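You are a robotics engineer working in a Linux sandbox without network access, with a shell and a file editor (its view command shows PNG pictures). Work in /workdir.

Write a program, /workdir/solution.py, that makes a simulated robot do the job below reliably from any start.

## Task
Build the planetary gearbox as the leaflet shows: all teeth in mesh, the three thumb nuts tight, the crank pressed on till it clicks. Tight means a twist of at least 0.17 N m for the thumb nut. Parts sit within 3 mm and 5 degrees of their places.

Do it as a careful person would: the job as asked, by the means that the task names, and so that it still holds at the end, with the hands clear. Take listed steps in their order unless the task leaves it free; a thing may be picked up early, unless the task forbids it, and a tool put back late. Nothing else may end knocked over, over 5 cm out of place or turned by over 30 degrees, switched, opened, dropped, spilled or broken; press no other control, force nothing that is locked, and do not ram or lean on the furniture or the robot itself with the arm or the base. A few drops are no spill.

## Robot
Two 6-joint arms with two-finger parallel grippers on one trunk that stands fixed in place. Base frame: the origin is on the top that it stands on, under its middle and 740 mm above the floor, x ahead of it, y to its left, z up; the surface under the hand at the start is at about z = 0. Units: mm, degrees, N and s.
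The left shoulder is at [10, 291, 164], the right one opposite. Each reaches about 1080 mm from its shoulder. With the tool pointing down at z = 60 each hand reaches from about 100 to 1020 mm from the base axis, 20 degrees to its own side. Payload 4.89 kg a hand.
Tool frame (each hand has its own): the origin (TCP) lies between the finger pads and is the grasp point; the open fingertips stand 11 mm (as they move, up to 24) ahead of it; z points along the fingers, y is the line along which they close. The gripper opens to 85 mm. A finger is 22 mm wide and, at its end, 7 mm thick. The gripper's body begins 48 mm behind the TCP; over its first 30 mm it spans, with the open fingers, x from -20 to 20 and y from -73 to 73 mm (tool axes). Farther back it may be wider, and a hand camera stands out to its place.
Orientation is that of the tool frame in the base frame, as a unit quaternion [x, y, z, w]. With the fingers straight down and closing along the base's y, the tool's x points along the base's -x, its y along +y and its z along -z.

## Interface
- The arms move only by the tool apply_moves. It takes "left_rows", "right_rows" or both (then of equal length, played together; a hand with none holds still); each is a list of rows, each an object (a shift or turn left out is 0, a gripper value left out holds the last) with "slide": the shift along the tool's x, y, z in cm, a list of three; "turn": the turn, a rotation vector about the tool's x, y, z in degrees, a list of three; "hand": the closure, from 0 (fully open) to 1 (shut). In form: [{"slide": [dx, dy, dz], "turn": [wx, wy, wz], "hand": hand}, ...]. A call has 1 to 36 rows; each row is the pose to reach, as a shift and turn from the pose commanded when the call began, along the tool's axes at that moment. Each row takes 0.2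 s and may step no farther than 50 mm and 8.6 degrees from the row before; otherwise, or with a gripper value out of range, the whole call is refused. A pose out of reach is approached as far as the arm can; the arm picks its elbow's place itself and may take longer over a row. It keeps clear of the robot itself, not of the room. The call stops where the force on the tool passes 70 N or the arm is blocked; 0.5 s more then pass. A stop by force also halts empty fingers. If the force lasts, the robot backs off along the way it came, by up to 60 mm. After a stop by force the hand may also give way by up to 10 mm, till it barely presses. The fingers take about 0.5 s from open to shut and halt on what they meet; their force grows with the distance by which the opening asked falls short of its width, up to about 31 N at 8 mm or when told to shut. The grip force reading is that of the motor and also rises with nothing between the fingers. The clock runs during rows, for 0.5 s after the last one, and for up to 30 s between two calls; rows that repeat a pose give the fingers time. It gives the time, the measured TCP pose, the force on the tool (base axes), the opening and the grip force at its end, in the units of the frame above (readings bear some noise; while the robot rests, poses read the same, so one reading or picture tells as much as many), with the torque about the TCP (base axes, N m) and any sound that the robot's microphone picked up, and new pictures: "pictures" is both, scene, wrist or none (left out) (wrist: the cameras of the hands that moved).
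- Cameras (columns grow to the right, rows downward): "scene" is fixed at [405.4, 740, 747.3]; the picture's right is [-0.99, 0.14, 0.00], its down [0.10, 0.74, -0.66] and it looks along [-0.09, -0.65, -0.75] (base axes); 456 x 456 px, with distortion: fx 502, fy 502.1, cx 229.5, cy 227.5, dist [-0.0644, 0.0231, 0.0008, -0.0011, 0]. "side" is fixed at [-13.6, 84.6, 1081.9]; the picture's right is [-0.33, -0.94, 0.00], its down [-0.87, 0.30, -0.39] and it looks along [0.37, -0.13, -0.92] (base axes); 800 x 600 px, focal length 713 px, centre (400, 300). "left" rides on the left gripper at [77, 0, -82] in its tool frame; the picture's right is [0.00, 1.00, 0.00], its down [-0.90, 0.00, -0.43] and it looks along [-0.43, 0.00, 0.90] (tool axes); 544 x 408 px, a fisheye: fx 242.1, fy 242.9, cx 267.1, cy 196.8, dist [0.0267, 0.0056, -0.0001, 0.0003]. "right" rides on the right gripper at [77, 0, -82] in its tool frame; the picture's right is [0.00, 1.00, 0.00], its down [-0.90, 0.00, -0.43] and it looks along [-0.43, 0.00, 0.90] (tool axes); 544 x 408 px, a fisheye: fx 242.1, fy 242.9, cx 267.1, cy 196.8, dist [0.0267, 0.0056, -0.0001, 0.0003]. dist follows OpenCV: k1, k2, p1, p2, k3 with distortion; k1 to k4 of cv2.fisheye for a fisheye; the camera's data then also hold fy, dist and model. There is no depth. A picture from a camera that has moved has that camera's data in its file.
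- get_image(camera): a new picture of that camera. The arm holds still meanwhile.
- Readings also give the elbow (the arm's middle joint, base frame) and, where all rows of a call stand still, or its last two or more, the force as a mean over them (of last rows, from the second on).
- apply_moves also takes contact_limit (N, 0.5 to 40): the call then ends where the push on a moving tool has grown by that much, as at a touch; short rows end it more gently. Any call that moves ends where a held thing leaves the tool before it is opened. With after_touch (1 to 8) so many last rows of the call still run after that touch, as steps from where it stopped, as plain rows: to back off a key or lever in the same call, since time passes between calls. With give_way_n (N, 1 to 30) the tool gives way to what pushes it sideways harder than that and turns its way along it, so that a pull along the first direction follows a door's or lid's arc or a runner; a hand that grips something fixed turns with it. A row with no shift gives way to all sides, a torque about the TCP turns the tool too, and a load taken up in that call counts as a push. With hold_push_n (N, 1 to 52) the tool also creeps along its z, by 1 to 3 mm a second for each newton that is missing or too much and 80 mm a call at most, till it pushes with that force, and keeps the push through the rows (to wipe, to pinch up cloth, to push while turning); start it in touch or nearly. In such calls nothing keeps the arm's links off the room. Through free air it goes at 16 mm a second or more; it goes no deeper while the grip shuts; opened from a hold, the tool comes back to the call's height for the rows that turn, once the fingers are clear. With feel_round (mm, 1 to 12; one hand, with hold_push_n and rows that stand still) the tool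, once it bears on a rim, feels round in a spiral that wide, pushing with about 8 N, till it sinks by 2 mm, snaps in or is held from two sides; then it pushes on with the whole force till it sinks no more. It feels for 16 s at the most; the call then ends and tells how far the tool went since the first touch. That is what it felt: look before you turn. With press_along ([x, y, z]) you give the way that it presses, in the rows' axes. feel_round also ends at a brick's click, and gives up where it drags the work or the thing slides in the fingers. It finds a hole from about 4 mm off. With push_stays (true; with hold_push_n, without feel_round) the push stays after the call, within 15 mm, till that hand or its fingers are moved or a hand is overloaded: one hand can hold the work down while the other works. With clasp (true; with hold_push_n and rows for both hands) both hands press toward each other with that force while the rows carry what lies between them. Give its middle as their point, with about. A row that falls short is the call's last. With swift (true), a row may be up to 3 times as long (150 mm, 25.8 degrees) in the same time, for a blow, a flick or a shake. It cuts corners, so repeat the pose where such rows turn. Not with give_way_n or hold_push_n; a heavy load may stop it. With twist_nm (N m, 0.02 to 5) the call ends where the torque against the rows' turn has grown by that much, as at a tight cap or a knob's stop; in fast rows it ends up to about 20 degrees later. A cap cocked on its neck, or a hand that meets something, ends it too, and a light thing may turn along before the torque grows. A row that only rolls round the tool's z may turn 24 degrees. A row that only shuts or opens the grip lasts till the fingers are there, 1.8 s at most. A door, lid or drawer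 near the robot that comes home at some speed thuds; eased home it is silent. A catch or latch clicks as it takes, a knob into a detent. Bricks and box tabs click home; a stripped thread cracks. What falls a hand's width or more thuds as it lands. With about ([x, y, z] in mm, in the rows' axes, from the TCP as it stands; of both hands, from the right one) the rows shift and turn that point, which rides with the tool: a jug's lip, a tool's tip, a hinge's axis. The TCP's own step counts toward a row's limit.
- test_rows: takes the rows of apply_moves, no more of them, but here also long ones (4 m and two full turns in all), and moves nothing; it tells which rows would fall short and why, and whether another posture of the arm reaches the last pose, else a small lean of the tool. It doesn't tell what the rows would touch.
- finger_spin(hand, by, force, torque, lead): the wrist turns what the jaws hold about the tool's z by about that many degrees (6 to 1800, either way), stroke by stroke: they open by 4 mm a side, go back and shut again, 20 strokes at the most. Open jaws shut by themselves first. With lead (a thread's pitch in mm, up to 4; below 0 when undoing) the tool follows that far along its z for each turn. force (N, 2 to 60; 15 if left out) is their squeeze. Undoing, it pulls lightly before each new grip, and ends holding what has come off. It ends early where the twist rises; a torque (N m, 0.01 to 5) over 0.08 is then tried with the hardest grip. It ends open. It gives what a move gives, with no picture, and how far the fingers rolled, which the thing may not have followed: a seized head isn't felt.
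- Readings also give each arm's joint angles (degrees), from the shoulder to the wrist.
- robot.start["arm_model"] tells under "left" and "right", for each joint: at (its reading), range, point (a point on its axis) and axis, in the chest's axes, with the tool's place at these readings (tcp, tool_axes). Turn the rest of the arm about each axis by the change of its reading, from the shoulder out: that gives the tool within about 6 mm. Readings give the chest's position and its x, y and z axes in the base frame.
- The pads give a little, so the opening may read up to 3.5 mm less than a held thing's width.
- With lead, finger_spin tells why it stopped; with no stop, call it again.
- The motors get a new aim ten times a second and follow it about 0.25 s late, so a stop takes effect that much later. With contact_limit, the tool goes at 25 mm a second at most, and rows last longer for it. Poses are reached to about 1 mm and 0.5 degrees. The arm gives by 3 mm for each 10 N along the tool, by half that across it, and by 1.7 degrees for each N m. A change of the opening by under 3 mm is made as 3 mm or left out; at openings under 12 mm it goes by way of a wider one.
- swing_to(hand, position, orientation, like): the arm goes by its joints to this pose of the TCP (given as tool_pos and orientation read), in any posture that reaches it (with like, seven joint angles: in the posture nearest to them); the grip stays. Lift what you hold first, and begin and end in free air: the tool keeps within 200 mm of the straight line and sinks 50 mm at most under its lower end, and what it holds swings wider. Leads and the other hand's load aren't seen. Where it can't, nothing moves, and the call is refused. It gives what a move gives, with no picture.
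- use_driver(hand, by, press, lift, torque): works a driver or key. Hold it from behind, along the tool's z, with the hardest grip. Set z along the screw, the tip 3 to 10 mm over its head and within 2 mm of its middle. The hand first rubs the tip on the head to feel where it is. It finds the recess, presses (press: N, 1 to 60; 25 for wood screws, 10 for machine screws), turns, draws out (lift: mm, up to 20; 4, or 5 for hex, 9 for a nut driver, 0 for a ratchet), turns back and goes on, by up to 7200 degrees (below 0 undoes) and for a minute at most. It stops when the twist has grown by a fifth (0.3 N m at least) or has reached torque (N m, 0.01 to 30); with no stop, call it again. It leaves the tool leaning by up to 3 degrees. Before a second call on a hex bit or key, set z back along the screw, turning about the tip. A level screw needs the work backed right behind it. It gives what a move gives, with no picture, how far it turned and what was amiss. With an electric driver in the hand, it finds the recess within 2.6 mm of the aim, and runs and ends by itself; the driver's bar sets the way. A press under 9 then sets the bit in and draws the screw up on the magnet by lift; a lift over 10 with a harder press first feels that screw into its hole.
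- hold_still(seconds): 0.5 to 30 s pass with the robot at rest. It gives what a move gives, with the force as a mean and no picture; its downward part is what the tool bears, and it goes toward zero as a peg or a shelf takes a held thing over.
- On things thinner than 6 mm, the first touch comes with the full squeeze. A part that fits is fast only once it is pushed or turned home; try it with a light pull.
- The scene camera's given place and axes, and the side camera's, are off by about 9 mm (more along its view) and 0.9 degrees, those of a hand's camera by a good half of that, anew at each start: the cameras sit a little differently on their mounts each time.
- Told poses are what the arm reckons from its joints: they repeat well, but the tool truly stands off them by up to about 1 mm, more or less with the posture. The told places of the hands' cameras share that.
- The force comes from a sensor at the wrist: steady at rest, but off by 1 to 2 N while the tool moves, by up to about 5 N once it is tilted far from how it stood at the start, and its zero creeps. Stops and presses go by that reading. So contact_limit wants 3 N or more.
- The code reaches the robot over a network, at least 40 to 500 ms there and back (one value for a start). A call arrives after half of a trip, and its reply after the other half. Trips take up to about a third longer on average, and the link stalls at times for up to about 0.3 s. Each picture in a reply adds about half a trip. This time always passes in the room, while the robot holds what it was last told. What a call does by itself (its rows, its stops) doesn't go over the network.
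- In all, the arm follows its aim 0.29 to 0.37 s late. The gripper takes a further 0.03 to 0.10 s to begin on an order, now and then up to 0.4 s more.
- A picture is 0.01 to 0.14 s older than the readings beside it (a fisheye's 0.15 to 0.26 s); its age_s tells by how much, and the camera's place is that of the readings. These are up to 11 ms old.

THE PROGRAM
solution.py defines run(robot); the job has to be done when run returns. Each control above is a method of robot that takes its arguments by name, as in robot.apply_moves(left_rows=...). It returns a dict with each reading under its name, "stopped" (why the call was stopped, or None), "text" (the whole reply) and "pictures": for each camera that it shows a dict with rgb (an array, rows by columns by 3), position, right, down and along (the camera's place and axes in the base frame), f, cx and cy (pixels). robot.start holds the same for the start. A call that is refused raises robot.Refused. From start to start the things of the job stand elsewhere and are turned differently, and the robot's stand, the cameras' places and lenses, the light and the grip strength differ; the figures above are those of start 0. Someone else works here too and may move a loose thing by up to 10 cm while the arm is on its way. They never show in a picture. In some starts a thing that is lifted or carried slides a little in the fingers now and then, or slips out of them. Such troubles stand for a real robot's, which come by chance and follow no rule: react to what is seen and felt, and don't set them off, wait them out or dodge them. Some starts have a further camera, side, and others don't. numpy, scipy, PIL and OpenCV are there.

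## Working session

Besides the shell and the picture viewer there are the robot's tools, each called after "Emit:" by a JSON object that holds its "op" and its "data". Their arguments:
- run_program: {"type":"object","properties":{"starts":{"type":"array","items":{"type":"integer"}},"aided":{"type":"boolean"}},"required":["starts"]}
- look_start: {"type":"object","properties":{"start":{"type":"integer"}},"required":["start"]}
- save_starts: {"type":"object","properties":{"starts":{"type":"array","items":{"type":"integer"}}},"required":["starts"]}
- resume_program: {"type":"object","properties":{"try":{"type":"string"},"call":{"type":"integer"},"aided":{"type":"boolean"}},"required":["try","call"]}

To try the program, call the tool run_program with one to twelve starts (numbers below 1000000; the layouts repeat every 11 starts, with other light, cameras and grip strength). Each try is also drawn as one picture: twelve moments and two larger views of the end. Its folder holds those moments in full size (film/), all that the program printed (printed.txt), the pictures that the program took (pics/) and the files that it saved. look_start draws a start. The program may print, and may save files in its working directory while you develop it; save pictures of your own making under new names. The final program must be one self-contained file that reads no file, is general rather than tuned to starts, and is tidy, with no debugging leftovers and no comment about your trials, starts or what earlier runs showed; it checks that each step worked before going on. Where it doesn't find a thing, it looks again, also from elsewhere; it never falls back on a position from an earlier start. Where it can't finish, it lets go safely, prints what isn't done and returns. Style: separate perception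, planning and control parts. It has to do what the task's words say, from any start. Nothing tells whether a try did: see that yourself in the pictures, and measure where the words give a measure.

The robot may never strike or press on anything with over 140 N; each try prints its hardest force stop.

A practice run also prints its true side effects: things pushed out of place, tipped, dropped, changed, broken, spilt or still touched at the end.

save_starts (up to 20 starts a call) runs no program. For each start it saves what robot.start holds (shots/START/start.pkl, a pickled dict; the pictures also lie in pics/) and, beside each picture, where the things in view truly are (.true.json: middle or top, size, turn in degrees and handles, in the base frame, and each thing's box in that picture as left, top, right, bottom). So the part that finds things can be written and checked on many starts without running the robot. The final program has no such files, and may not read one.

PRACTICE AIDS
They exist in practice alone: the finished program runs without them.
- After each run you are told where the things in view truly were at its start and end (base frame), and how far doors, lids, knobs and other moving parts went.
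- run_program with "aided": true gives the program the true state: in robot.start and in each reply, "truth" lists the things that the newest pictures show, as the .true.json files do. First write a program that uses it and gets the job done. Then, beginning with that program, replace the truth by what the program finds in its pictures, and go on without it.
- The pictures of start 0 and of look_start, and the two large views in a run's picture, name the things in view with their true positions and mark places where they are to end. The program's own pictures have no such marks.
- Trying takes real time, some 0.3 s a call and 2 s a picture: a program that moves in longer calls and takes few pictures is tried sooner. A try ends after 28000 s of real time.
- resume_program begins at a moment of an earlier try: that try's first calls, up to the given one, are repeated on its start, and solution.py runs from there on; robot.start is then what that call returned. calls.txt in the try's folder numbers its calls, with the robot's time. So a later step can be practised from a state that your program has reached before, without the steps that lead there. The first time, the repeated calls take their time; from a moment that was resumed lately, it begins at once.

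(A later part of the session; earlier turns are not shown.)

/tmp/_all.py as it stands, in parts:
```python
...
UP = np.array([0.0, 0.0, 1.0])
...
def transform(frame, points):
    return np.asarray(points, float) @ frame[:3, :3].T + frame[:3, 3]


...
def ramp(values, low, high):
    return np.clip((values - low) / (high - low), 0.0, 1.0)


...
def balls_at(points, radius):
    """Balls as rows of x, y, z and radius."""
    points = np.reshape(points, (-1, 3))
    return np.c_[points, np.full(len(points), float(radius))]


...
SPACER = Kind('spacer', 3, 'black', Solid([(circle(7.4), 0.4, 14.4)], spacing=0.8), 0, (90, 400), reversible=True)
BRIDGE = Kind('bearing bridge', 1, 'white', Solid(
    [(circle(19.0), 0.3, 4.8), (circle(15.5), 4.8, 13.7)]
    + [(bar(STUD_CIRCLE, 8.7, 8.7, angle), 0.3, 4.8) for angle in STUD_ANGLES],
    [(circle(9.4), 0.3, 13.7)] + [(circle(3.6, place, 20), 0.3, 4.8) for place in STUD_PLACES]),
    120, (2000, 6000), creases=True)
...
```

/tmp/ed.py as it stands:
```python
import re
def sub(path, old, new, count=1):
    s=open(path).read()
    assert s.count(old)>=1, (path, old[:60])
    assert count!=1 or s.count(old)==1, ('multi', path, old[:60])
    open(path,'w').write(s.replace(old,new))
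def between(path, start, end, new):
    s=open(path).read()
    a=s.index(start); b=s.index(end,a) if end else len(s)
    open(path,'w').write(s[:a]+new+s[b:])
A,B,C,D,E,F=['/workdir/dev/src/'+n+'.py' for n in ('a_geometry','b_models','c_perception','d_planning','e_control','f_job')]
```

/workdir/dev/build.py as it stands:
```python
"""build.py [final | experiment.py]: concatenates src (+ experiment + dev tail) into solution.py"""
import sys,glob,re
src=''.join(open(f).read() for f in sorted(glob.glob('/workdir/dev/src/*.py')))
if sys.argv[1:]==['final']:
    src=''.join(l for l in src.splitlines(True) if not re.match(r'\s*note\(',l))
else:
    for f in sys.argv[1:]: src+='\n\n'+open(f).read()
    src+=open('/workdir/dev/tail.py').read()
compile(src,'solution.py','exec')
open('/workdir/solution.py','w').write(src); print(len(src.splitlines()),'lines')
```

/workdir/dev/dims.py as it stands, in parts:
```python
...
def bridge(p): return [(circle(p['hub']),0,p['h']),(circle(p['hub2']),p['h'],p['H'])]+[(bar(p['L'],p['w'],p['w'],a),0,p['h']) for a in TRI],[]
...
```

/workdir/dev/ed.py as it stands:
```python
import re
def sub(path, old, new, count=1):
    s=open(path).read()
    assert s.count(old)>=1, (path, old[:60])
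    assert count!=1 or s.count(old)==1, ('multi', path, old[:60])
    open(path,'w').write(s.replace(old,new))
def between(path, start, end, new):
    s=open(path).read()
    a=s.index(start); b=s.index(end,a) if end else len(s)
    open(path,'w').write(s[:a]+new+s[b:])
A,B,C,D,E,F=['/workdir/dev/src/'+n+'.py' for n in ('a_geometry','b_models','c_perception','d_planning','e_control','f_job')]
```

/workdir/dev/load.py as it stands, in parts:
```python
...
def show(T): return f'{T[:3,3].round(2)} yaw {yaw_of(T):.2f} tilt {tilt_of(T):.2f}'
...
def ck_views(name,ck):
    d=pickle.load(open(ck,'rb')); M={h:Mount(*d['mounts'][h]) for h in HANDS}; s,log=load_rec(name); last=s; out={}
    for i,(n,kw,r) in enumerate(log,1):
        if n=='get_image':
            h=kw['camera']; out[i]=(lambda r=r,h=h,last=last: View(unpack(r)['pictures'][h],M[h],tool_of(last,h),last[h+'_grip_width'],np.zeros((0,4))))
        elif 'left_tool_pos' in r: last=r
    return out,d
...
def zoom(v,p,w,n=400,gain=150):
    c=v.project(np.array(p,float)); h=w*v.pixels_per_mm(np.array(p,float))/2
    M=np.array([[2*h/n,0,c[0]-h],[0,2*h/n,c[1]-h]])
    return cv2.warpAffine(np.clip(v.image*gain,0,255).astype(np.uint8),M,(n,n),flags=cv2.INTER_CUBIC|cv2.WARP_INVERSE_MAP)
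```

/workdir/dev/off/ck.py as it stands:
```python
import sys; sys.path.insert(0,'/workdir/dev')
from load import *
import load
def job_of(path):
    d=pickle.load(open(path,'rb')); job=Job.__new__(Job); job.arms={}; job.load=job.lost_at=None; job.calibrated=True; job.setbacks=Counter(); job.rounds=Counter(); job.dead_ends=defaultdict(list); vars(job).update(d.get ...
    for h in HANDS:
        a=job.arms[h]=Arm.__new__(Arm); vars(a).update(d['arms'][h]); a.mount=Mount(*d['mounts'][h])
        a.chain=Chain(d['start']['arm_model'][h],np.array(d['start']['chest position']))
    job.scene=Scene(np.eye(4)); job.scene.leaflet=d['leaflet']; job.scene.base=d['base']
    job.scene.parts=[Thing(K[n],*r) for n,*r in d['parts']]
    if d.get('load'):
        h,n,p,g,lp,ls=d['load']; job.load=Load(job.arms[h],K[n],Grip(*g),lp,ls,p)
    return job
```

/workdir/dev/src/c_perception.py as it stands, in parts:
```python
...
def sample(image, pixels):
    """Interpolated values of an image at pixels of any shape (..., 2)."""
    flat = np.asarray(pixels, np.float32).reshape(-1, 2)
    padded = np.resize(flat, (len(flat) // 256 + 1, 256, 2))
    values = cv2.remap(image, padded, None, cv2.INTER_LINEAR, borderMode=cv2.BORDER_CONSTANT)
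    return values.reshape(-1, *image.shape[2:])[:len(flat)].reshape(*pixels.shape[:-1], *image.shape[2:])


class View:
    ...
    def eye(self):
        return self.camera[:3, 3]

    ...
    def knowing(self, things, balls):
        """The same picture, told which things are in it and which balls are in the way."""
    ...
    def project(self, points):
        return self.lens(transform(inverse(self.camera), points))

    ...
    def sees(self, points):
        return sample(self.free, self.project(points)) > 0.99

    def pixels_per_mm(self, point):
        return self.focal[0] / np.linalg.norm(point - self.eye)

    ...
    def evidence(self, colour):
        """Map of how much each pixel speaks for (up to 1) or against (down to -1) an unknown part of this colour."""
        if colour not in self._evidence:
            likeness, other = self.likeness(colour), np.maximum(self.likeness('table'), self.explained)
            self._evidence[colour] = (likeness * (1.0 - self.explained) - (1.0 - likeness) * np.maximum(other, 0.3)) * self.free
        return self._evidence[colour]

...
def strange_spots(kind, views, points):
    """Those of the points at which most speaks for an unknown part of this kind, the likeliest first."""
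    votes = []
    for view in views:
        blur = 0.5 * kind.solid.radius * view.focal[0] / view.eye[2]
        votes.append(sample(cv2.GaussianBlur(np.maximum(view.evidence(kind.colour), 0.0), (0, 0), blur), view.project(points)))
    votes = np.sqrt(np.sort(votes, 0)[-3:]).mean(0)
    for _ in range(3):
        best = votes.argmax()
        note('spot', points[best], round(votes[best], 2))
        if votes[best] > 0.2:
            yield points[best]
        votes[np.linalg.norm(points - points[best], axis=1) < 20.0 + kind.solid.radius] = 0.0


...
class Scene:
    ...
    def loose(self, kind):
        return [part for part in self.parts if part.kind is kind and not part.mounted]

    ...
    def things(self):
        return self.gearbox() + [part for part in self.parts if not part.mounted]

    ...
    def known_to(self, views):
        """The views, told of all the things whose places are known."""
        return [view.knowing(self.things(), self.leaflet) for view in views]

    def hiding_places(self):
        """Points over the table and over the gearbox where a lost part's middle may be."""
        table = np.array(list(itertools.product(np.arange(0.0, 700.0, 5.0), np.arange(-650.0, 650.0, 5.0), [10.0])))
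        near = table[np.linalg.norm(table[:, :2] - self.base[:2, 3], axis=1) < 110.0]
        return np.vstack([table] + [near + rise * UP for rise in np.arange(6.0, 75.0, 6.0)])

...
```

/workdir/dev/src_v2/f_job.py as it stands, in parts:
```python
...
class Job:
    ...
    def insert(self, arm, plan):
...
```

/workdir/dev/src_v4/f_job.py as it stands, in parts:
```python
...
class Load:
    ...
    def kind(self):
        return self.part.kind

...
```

```bash
cd /workdir && cat > /tmp/a.py <<'E'
import sys; sys.path.insert(0,'/workdir/dev')
from load import *
V,d=ck_views('024_start133','/workdir/runs/024_start133/ck593.pkl')
ks=[k for k in V if 584<k<=593]; print(ks, show(d['base']))
ims=[zoom(V[k](),(402,-137,12),70,380,170) for k in ks]
cv2.imwrite('/tmp/z.png',np.hstack(ims)[...,::-1])
E
python /tmp/a.py; sed -n 800,835p runs/024_start133/trace.txt | grep "#" | cut -c1-260
```

```text
[587, 590, 593] [297.47  94.41   0.  ] yaw 39.50 tilt 0.00
   # ===== (7, 0) spacer checkpoint 527
   # new bearing bridge [ 402.67 -137.55   -0.  ] yaw 23.09 tilt 0.00 0.84 0
   # spot [ 470. -540.   10.] 0.59
   # candidates [(1, [506.0, -554.0, 8.0], 90, 246, 0.1), (1, [497.0, -542.0, 8.0], 90, 198, 0.06), (1, [494.0, -553.0, 8.0], 90, 127, 0.0), (1, [494.0, -554.0, 8.0], 90, 117, 0.06)]
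   # examined spacer [ 470. -540.   10.] None
   # spot [ 405. -135.   10.] 0.55
   # candidates [(0, [403.0, -138.0, 11.0], 115, 521, 0.66), (0, [403.0, -137.0, 10.0], 18, 552, 0.52), (1, [403.0, -137.0, 8.0], 90, 538, np.float64(0.44)), (1, [403.0, -137.0, 8.0], 90, 538, np.float64(0.43))]
   # examined spacer [ 405. -135.   10.] ('[ 402.59 -144.23   13.68] yaw 179.71 tilt 114.92', 0.66, 51)
   # ===== (7, 0) spacer checkpoint 554
```

View /tmp/z.png

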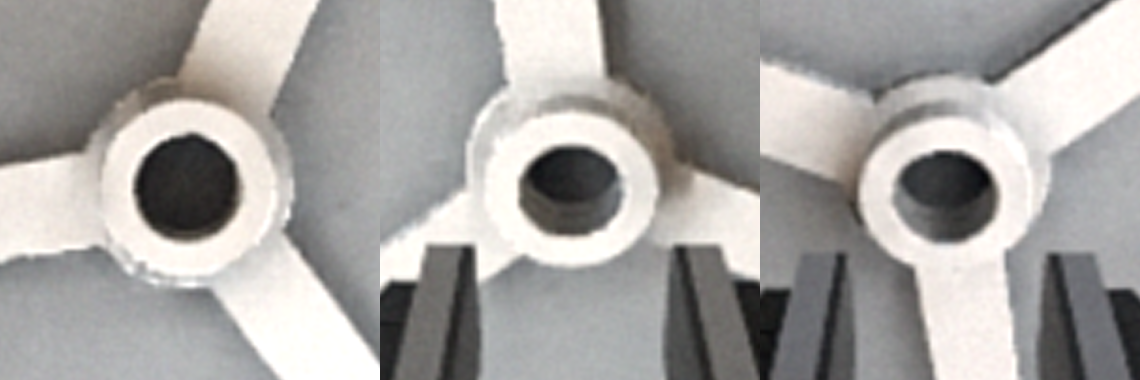

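```bash
cd /workdir && awk '/DROP spacer/{f=1} f' runs/024_start133/trace.txt | grep "#" | grep -v "   #     " | head -40 | cut -c1-250; cat runs/024_start133/printed.txt | head -20
```

```text
   # DROP spacer [286.  80.  88.]
   # SETBACK let fall checkpoint 403 
   # ===== (7, 0) spacer checkpoint 405
   #    teeth [18, 82, 378, 63, 19]
   # new bearing bridge [ 402.19 -136.76    0.  ] yaw 22.99 tilt 0.00 0.7 0
   # spot [ 35. 335.  10.] 0.66
   # candidates [(1, [8.0, 362.0, 7.0], 0, 759, 0.1), (1, [21.0, 352.0, 7.0], 0, 752, 0.0), (1, [44.0, 343.0, 8.0], 90, 739, 0.0), (1, [30.0, 349.0, 8.0], 90, 709, 0.01)]
   # examined spacer [ 35. 335.  10.] None
   # spot [ 15. 360.  10.] 0.61
   # candidates [(1, [15.0, 356.0, 8.0], 90, 625, 0.0), (1, [21.0, 352.0, 7.0], 0, 612, 0.0), (1, [18.0, 355.0, 8.0], 90, 593, 0.0), (1, [20.0, 354.0, 8.0], 90, 593, 0.0)]
   # examined spacer [ 15. 360.  10.] None
   # spot [ 30. 305.  10.] 0.61
   # candidates [(1, [21.0, 327.0, 8.0], 90, 817, 0.0), (1, [22.0, 327.0, 8.0], 90, 815, 0.0), (1, [18.0, 328.0, 8.0], 90, 813, 0.0), (1, [18.0, 329.0, 8.0], 90, 812, 0.0)]
   # examined spacer [ 30. 305.  10.] None
   # spot [  0. -45.  10.] 1.0
   # candidates [(1, [-15.0, -23.0, 7.0], 0, 341, 0.0), (1, [-21.0, -25.0, 7.0], 0, 289, 0.08), (1, [-12.0, -29.0, 8.0], 90, 102, 0.0), (1, [-14.0, -31.0, 8.0], 90, 44, 0.14)]
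   # examined spacer [  0. -45.  10.] None
   # spot [ 0. 15. 10.] 1.0
   # candidates [(1, [-6.0, -12.0, 8.0], 90, 828, np.float64(0.16)), (1, [-12.0, -5.0, 8.0], 90, 743, 0.1), (1, [-3.0, -6.0, 8.0], 90, 702, 0.0), (1, [-49.0, 25.0, 8.0], 90, 258, 0.06)]
   # examined spacer [ 0. 15. 10.] None
   # spot [ 500. -580.   10.] 1.0
   # candidates [(1, [484.0, -592.0, 8.0], 90, 54, 0.11), (1, [484.0, -592.0, 8.0], 90, 50, 0.11), (1, [485.0, -589.0, 7.0], 0, 49, 0.0), (1, [484.0, -598.0, 8.0], 90, 30, 0.11)]
   # examined spacer [ 500. -580.   10.] None
   # SETBACK a spacer is nowhere to be seen checkpoint 498 
   # ===== (7, 0) spacer checkpoint 499
   # plan spacer right False part [ 205.46 -280.61    0.  ] yaw 1.76 tilt 0.00 pick yaw -88 tilt 15 goal [ 279.99 -260.01    0.  ] yaw 1.76 tilt 0.00 tilt 15
   # top fit [ 205.14 -279.73    0.  ] yaw 0.00 tilt 0.00 1.0 61
   # plan spacer right False part [ 205.14 -279.73    0.  ] yaw 0.00 tilt 0.00 pick yaw 15 tilt 15 goal [ 279.99 -260.01    0.  ] yaw 0.00 tilt 0.00 tilt 15
   # top fit [ 205.48 -280.     -0.  ] yaw 0.00 tilt 0.00 1.0 62
   # plan spacer right False part [ 205.48 -280.     -0.  ] yaw 0.00 tilt 0.00 pick yaw 15 tilt 15 goal [ 279.99 -260.01    0.  ] yaw 0.00 tilt 0.00 tilt 15
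   # both fit [ 205.48 -280.     -0.16] yaw 0.00 tilt 0.00 1.0 119 close 1.0 57
   # gripped 14.5 15.0 seen [ 0.08 -0.22  0.16] [ 0.06 -0.24  0.07] 1.0 23 apart 0.28
   # ===== (7, 0) spacer checkpoint 518
   # candidates [(1, [280.0, -260.0, 7.0], 0, 665, 1.0), (1, [280.0, -260.0, 8.0], 90, 627, 0.7), (1, [280.0, -260.0, 8.0], 90, 625, 0.7), (1, [280.0, -260.0, 8.0], 90, 626, 0.69)]
   # examined spacer [ 280.  -260.     7.4] ('[ 279.94 -259.97    0.  ] yaw -2.31 tilt 0.00', 1.0, 220)
   # ===== (7, 0) spacer checkpoint 527
   # new bearing bridge [ 402.67 -137.55   -0.  ] yaw 23.09 tilt 0.00 0.84 0
   # spot [ 470. -540.   10.] 0.59
   # candidates [(1, [506.0, -554.0, 8.0], 90, 246, 0.1), (1, [497.0, -542.0, 8.0], 90, 198, 0.06), (1, [494.0, -553.0, 8.0], 90, 127, 0.0), (1, [494.0, -554.0, 8.0], 90, 117, 0.06)]
   # examined spacer [ 470. -540.   10.] None
drops at [0, 1, 3, 7, 10, 11, 12]
DROP (0, 0) ring gear [368. 166. 101.] from gearbox 100
Setback: let fall.
DROP (1, 0) planet carrier [319.  69.  86.] from gearbox 33
Setback: let fall.
DROP (3, 0) planet gear [453. 176.  76.] from gearbox 175
Setback: let fall.
DROP (7, 0) spacer [286.  80.  88.] from gearbox 18
Setback: let fall.
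Setback: a spacer is nowhere to be seen.
Setback: there is no way to bring the spacer to its seat.
Setback: there is no way to bring the spacer to its seat.
Setback: there is no way to bring the spacer to its seat.
Setback: there is no way to bring the spacer to its seat.
Setback: there is no way to bring the spacer to its seat.
Setback: there is no way to bring the spacer to its seat.
Setback: there is no way to bring the spacer to its seat.
Setback: there is no way to bring the spacer to its seat.
Not done: mount a spacer, mount a spacer, mount a bearing bridge, mount a thumb nut, mount a thumb nut, mount a thumb nut, mount a crank
calls 647 real 963 cpu 253
```

```bash
cd /workdir && cat > /tmp/a.py <<'E'
import sys; sys.path.insert(0,'/workdir/dev')
from load import *
V,d=ck_views('024_start133','/workdir/runs/024_start133/ck405.pkl')
ks=[k for k in V if 405<k<=420][:3]; print(ks, show(d['base']))
ims=[zoom(V[k](),d['base'][:3,3]+(0,0,15),200,520,190) for k in ks]
cv2.imwrite('/tmp/z.png',np.hstack(ims)[...,::-1])
E
python /tmp/a.py
```

```text
[408, 411, 414] [297.81  93.75   0.  ] yaw 39.36 tilt 0.00
```

View /tmp/z.png

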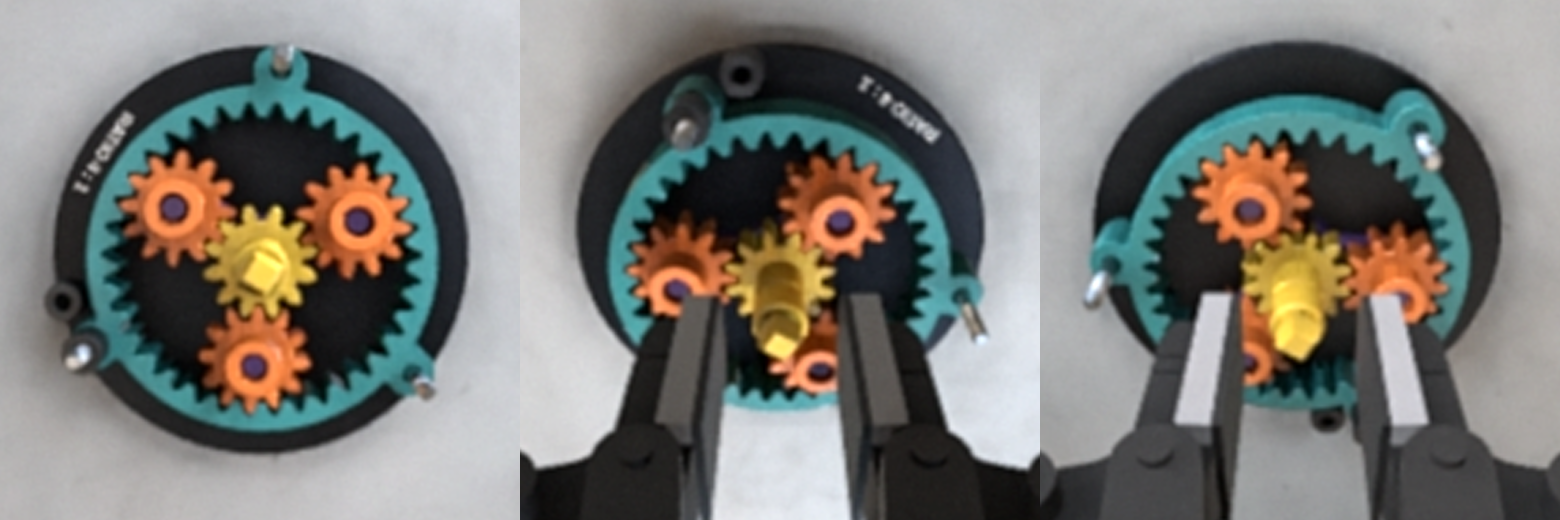

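```bash
cd /workdir && cat > /tmp/a.py <<'E'
import sys; sys.path.insert(0,'/workdir/dev')
from load import *
V,d=ck_views('024_start133','/workdir/runs/024_start133/ck405.pkl')
ks=[k for k in V if 405<k<=554]; print(ks)
def best(p,lo,hi):
    c=[(V[k]().pixels_per_mm(np.array(p,float))*V[k]().sees(np.array([p],float))[0],k) for k in ks if lo<k<=hi]
    return max(c)[1]
ims=[]
for p,lo,hi in [((35,335,10),405,498),((0,-45,10),405,498),((500,-580,10),405,498),((470,-540,10),527,554)]:
    k=best(p,lo,hi); ims.append(zoom(V[k](),p,260,380,170))
cv2.imwrite('/tmp/z.png',np.hstack(ims)[...,::-1])
E
python /tmp/a.py
```

```text
[408, 411, 414, 417, 420, 424, 428, 431, 434, 437, 440, 443, 449, 451, 453, 455, 457, 460, 462, 464, 466, 468, 472, 475, 478, 481, 484, 487, 492, 495, 498, 502, 505, 508, 511, 521, 524, 527, 530, 533, 536, 539, 542, 545, 548, 551, 554]
```

View /tmp/z.png

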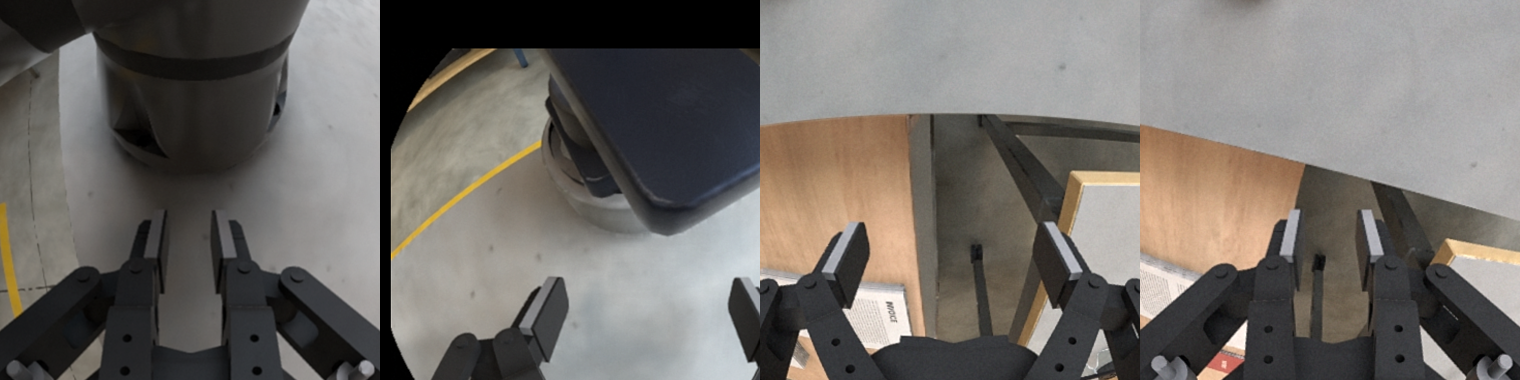

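```bash
cd /workdir && python - <<'E'
exec(open('/workdir/dev/ed.py').read())
sub(C,"""        blur = 0.5 * kind.solid.radius * view.focal[0] / view.eye[2]
        votes.append(sample(cv2.GaussianBlur(np.maximum(view.evidence(kind.colour), 0.0), (0, 0), blur), view.project(points)))
    votes = np.sqrt(np.sort(votes, 0)[-3:]).mean(0)
""","""        blur, signs = 0.5 * kind.solid.radius * view.focal[0] / view.eye[2], np.maximum(view.evidence(kind.colour), 0.0)
        within, around = (cv2.GaussianBlur(signs, (0, 0), size) for size in (blur, 4.0 * blur))
        votes.append(sample(within * ramp(around, 0.35, 0.15), view.project(points)))       # no wide areas
    votes = np.sqrt(np.sort(votes, 0)[-3:]).mean(0)
""")
sub(C,'''        """The views, told of all the things whose places are known."""
        return [view.knowing(self.things(), self.leaflet) for view in views]
''','''        """The views, told of all the things whose places are known. The bridge's dark bore would pass for a spacer."""
        bores = balls_at([transform(bridge.pose, 10.0 * UP) for bridge in self.loose(BRIDGE)], 12.0)
        return [view.knowing(self.things(), np.vstack([self.leaflet, bores])) for view in views]
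''')
E
cat > /tmp/a.py <<'E'
import sys; sys.path.insert(0,'/workdir/dev/off')
from ck import *
job=job_of('/workdir/runs/024_start133/ck405.pkl')
V,d=ck_views('024_start133','/workdir/runs/024_start133/ck405.pkl')
for ks in ([408,411,414],[449,451,453,455,457,460,462,464,466,468]):
    views=[V[k]() for k in ks]
    print(list(strange_spots(SPACER,job.scene.known_to(views),job.scene.hiding_places())))
views=[V[k]() for k in (408,411)]
ims=[]
for v in views:
    g=np.log(v.value+0.02); g=np.clip((g-np.log(0.05))/(np.log(0.6)-np.log(0.05)),0,1)
    v2=copy.copy(v); v2.image=np.dstack([g]*3)*255/150
    ims.append(zoom(v2,d['base'][:3,3]+(0,0,15),200,520,150))
cv2.imwrite('/tmp/z.png',np.hstack(ims))
E
python /tmp/a.py
```

```text
   # spot [250.  20.  10.] 0.52
   # spot [330.  65.  64.] 0.39
   # spot [255.  40.  34.] 0.34
[array([250.,  20.,  10.]), array([330.,  65.,  64.]), array([255.,  40.,  34.])]
   # spot [ 535. -530.   10.] 0.7
   # spot [ 540. -560.   10.] 0.61
   # spot [250.  20.  10.] 0.52
[array([ 535., -530.,   10.]), array([ 540., -560.,   10.]), array([250.,  20.,  10.])]
```

View /tmp/z.png

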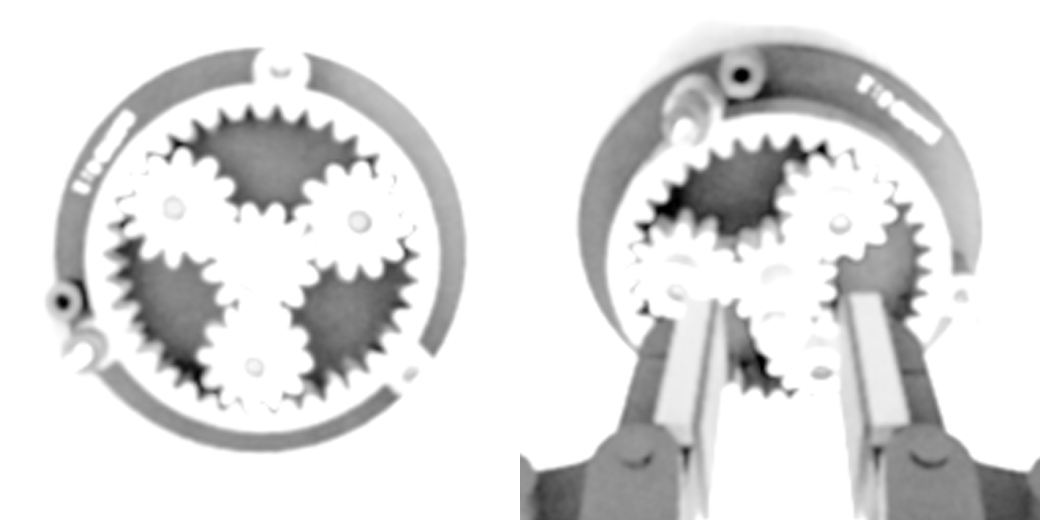

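```bash
cd /workdir && cp -r dev/src dev/src_v7 && python dev/build.py && python dev/off/names.py solution.py
df -h /workdir | tail -1
```

```text
2427 lines
undefined set()
unused ['restore']
unknown attrs set()
/dev/vda        252G  8.7G   73G  11% /
```

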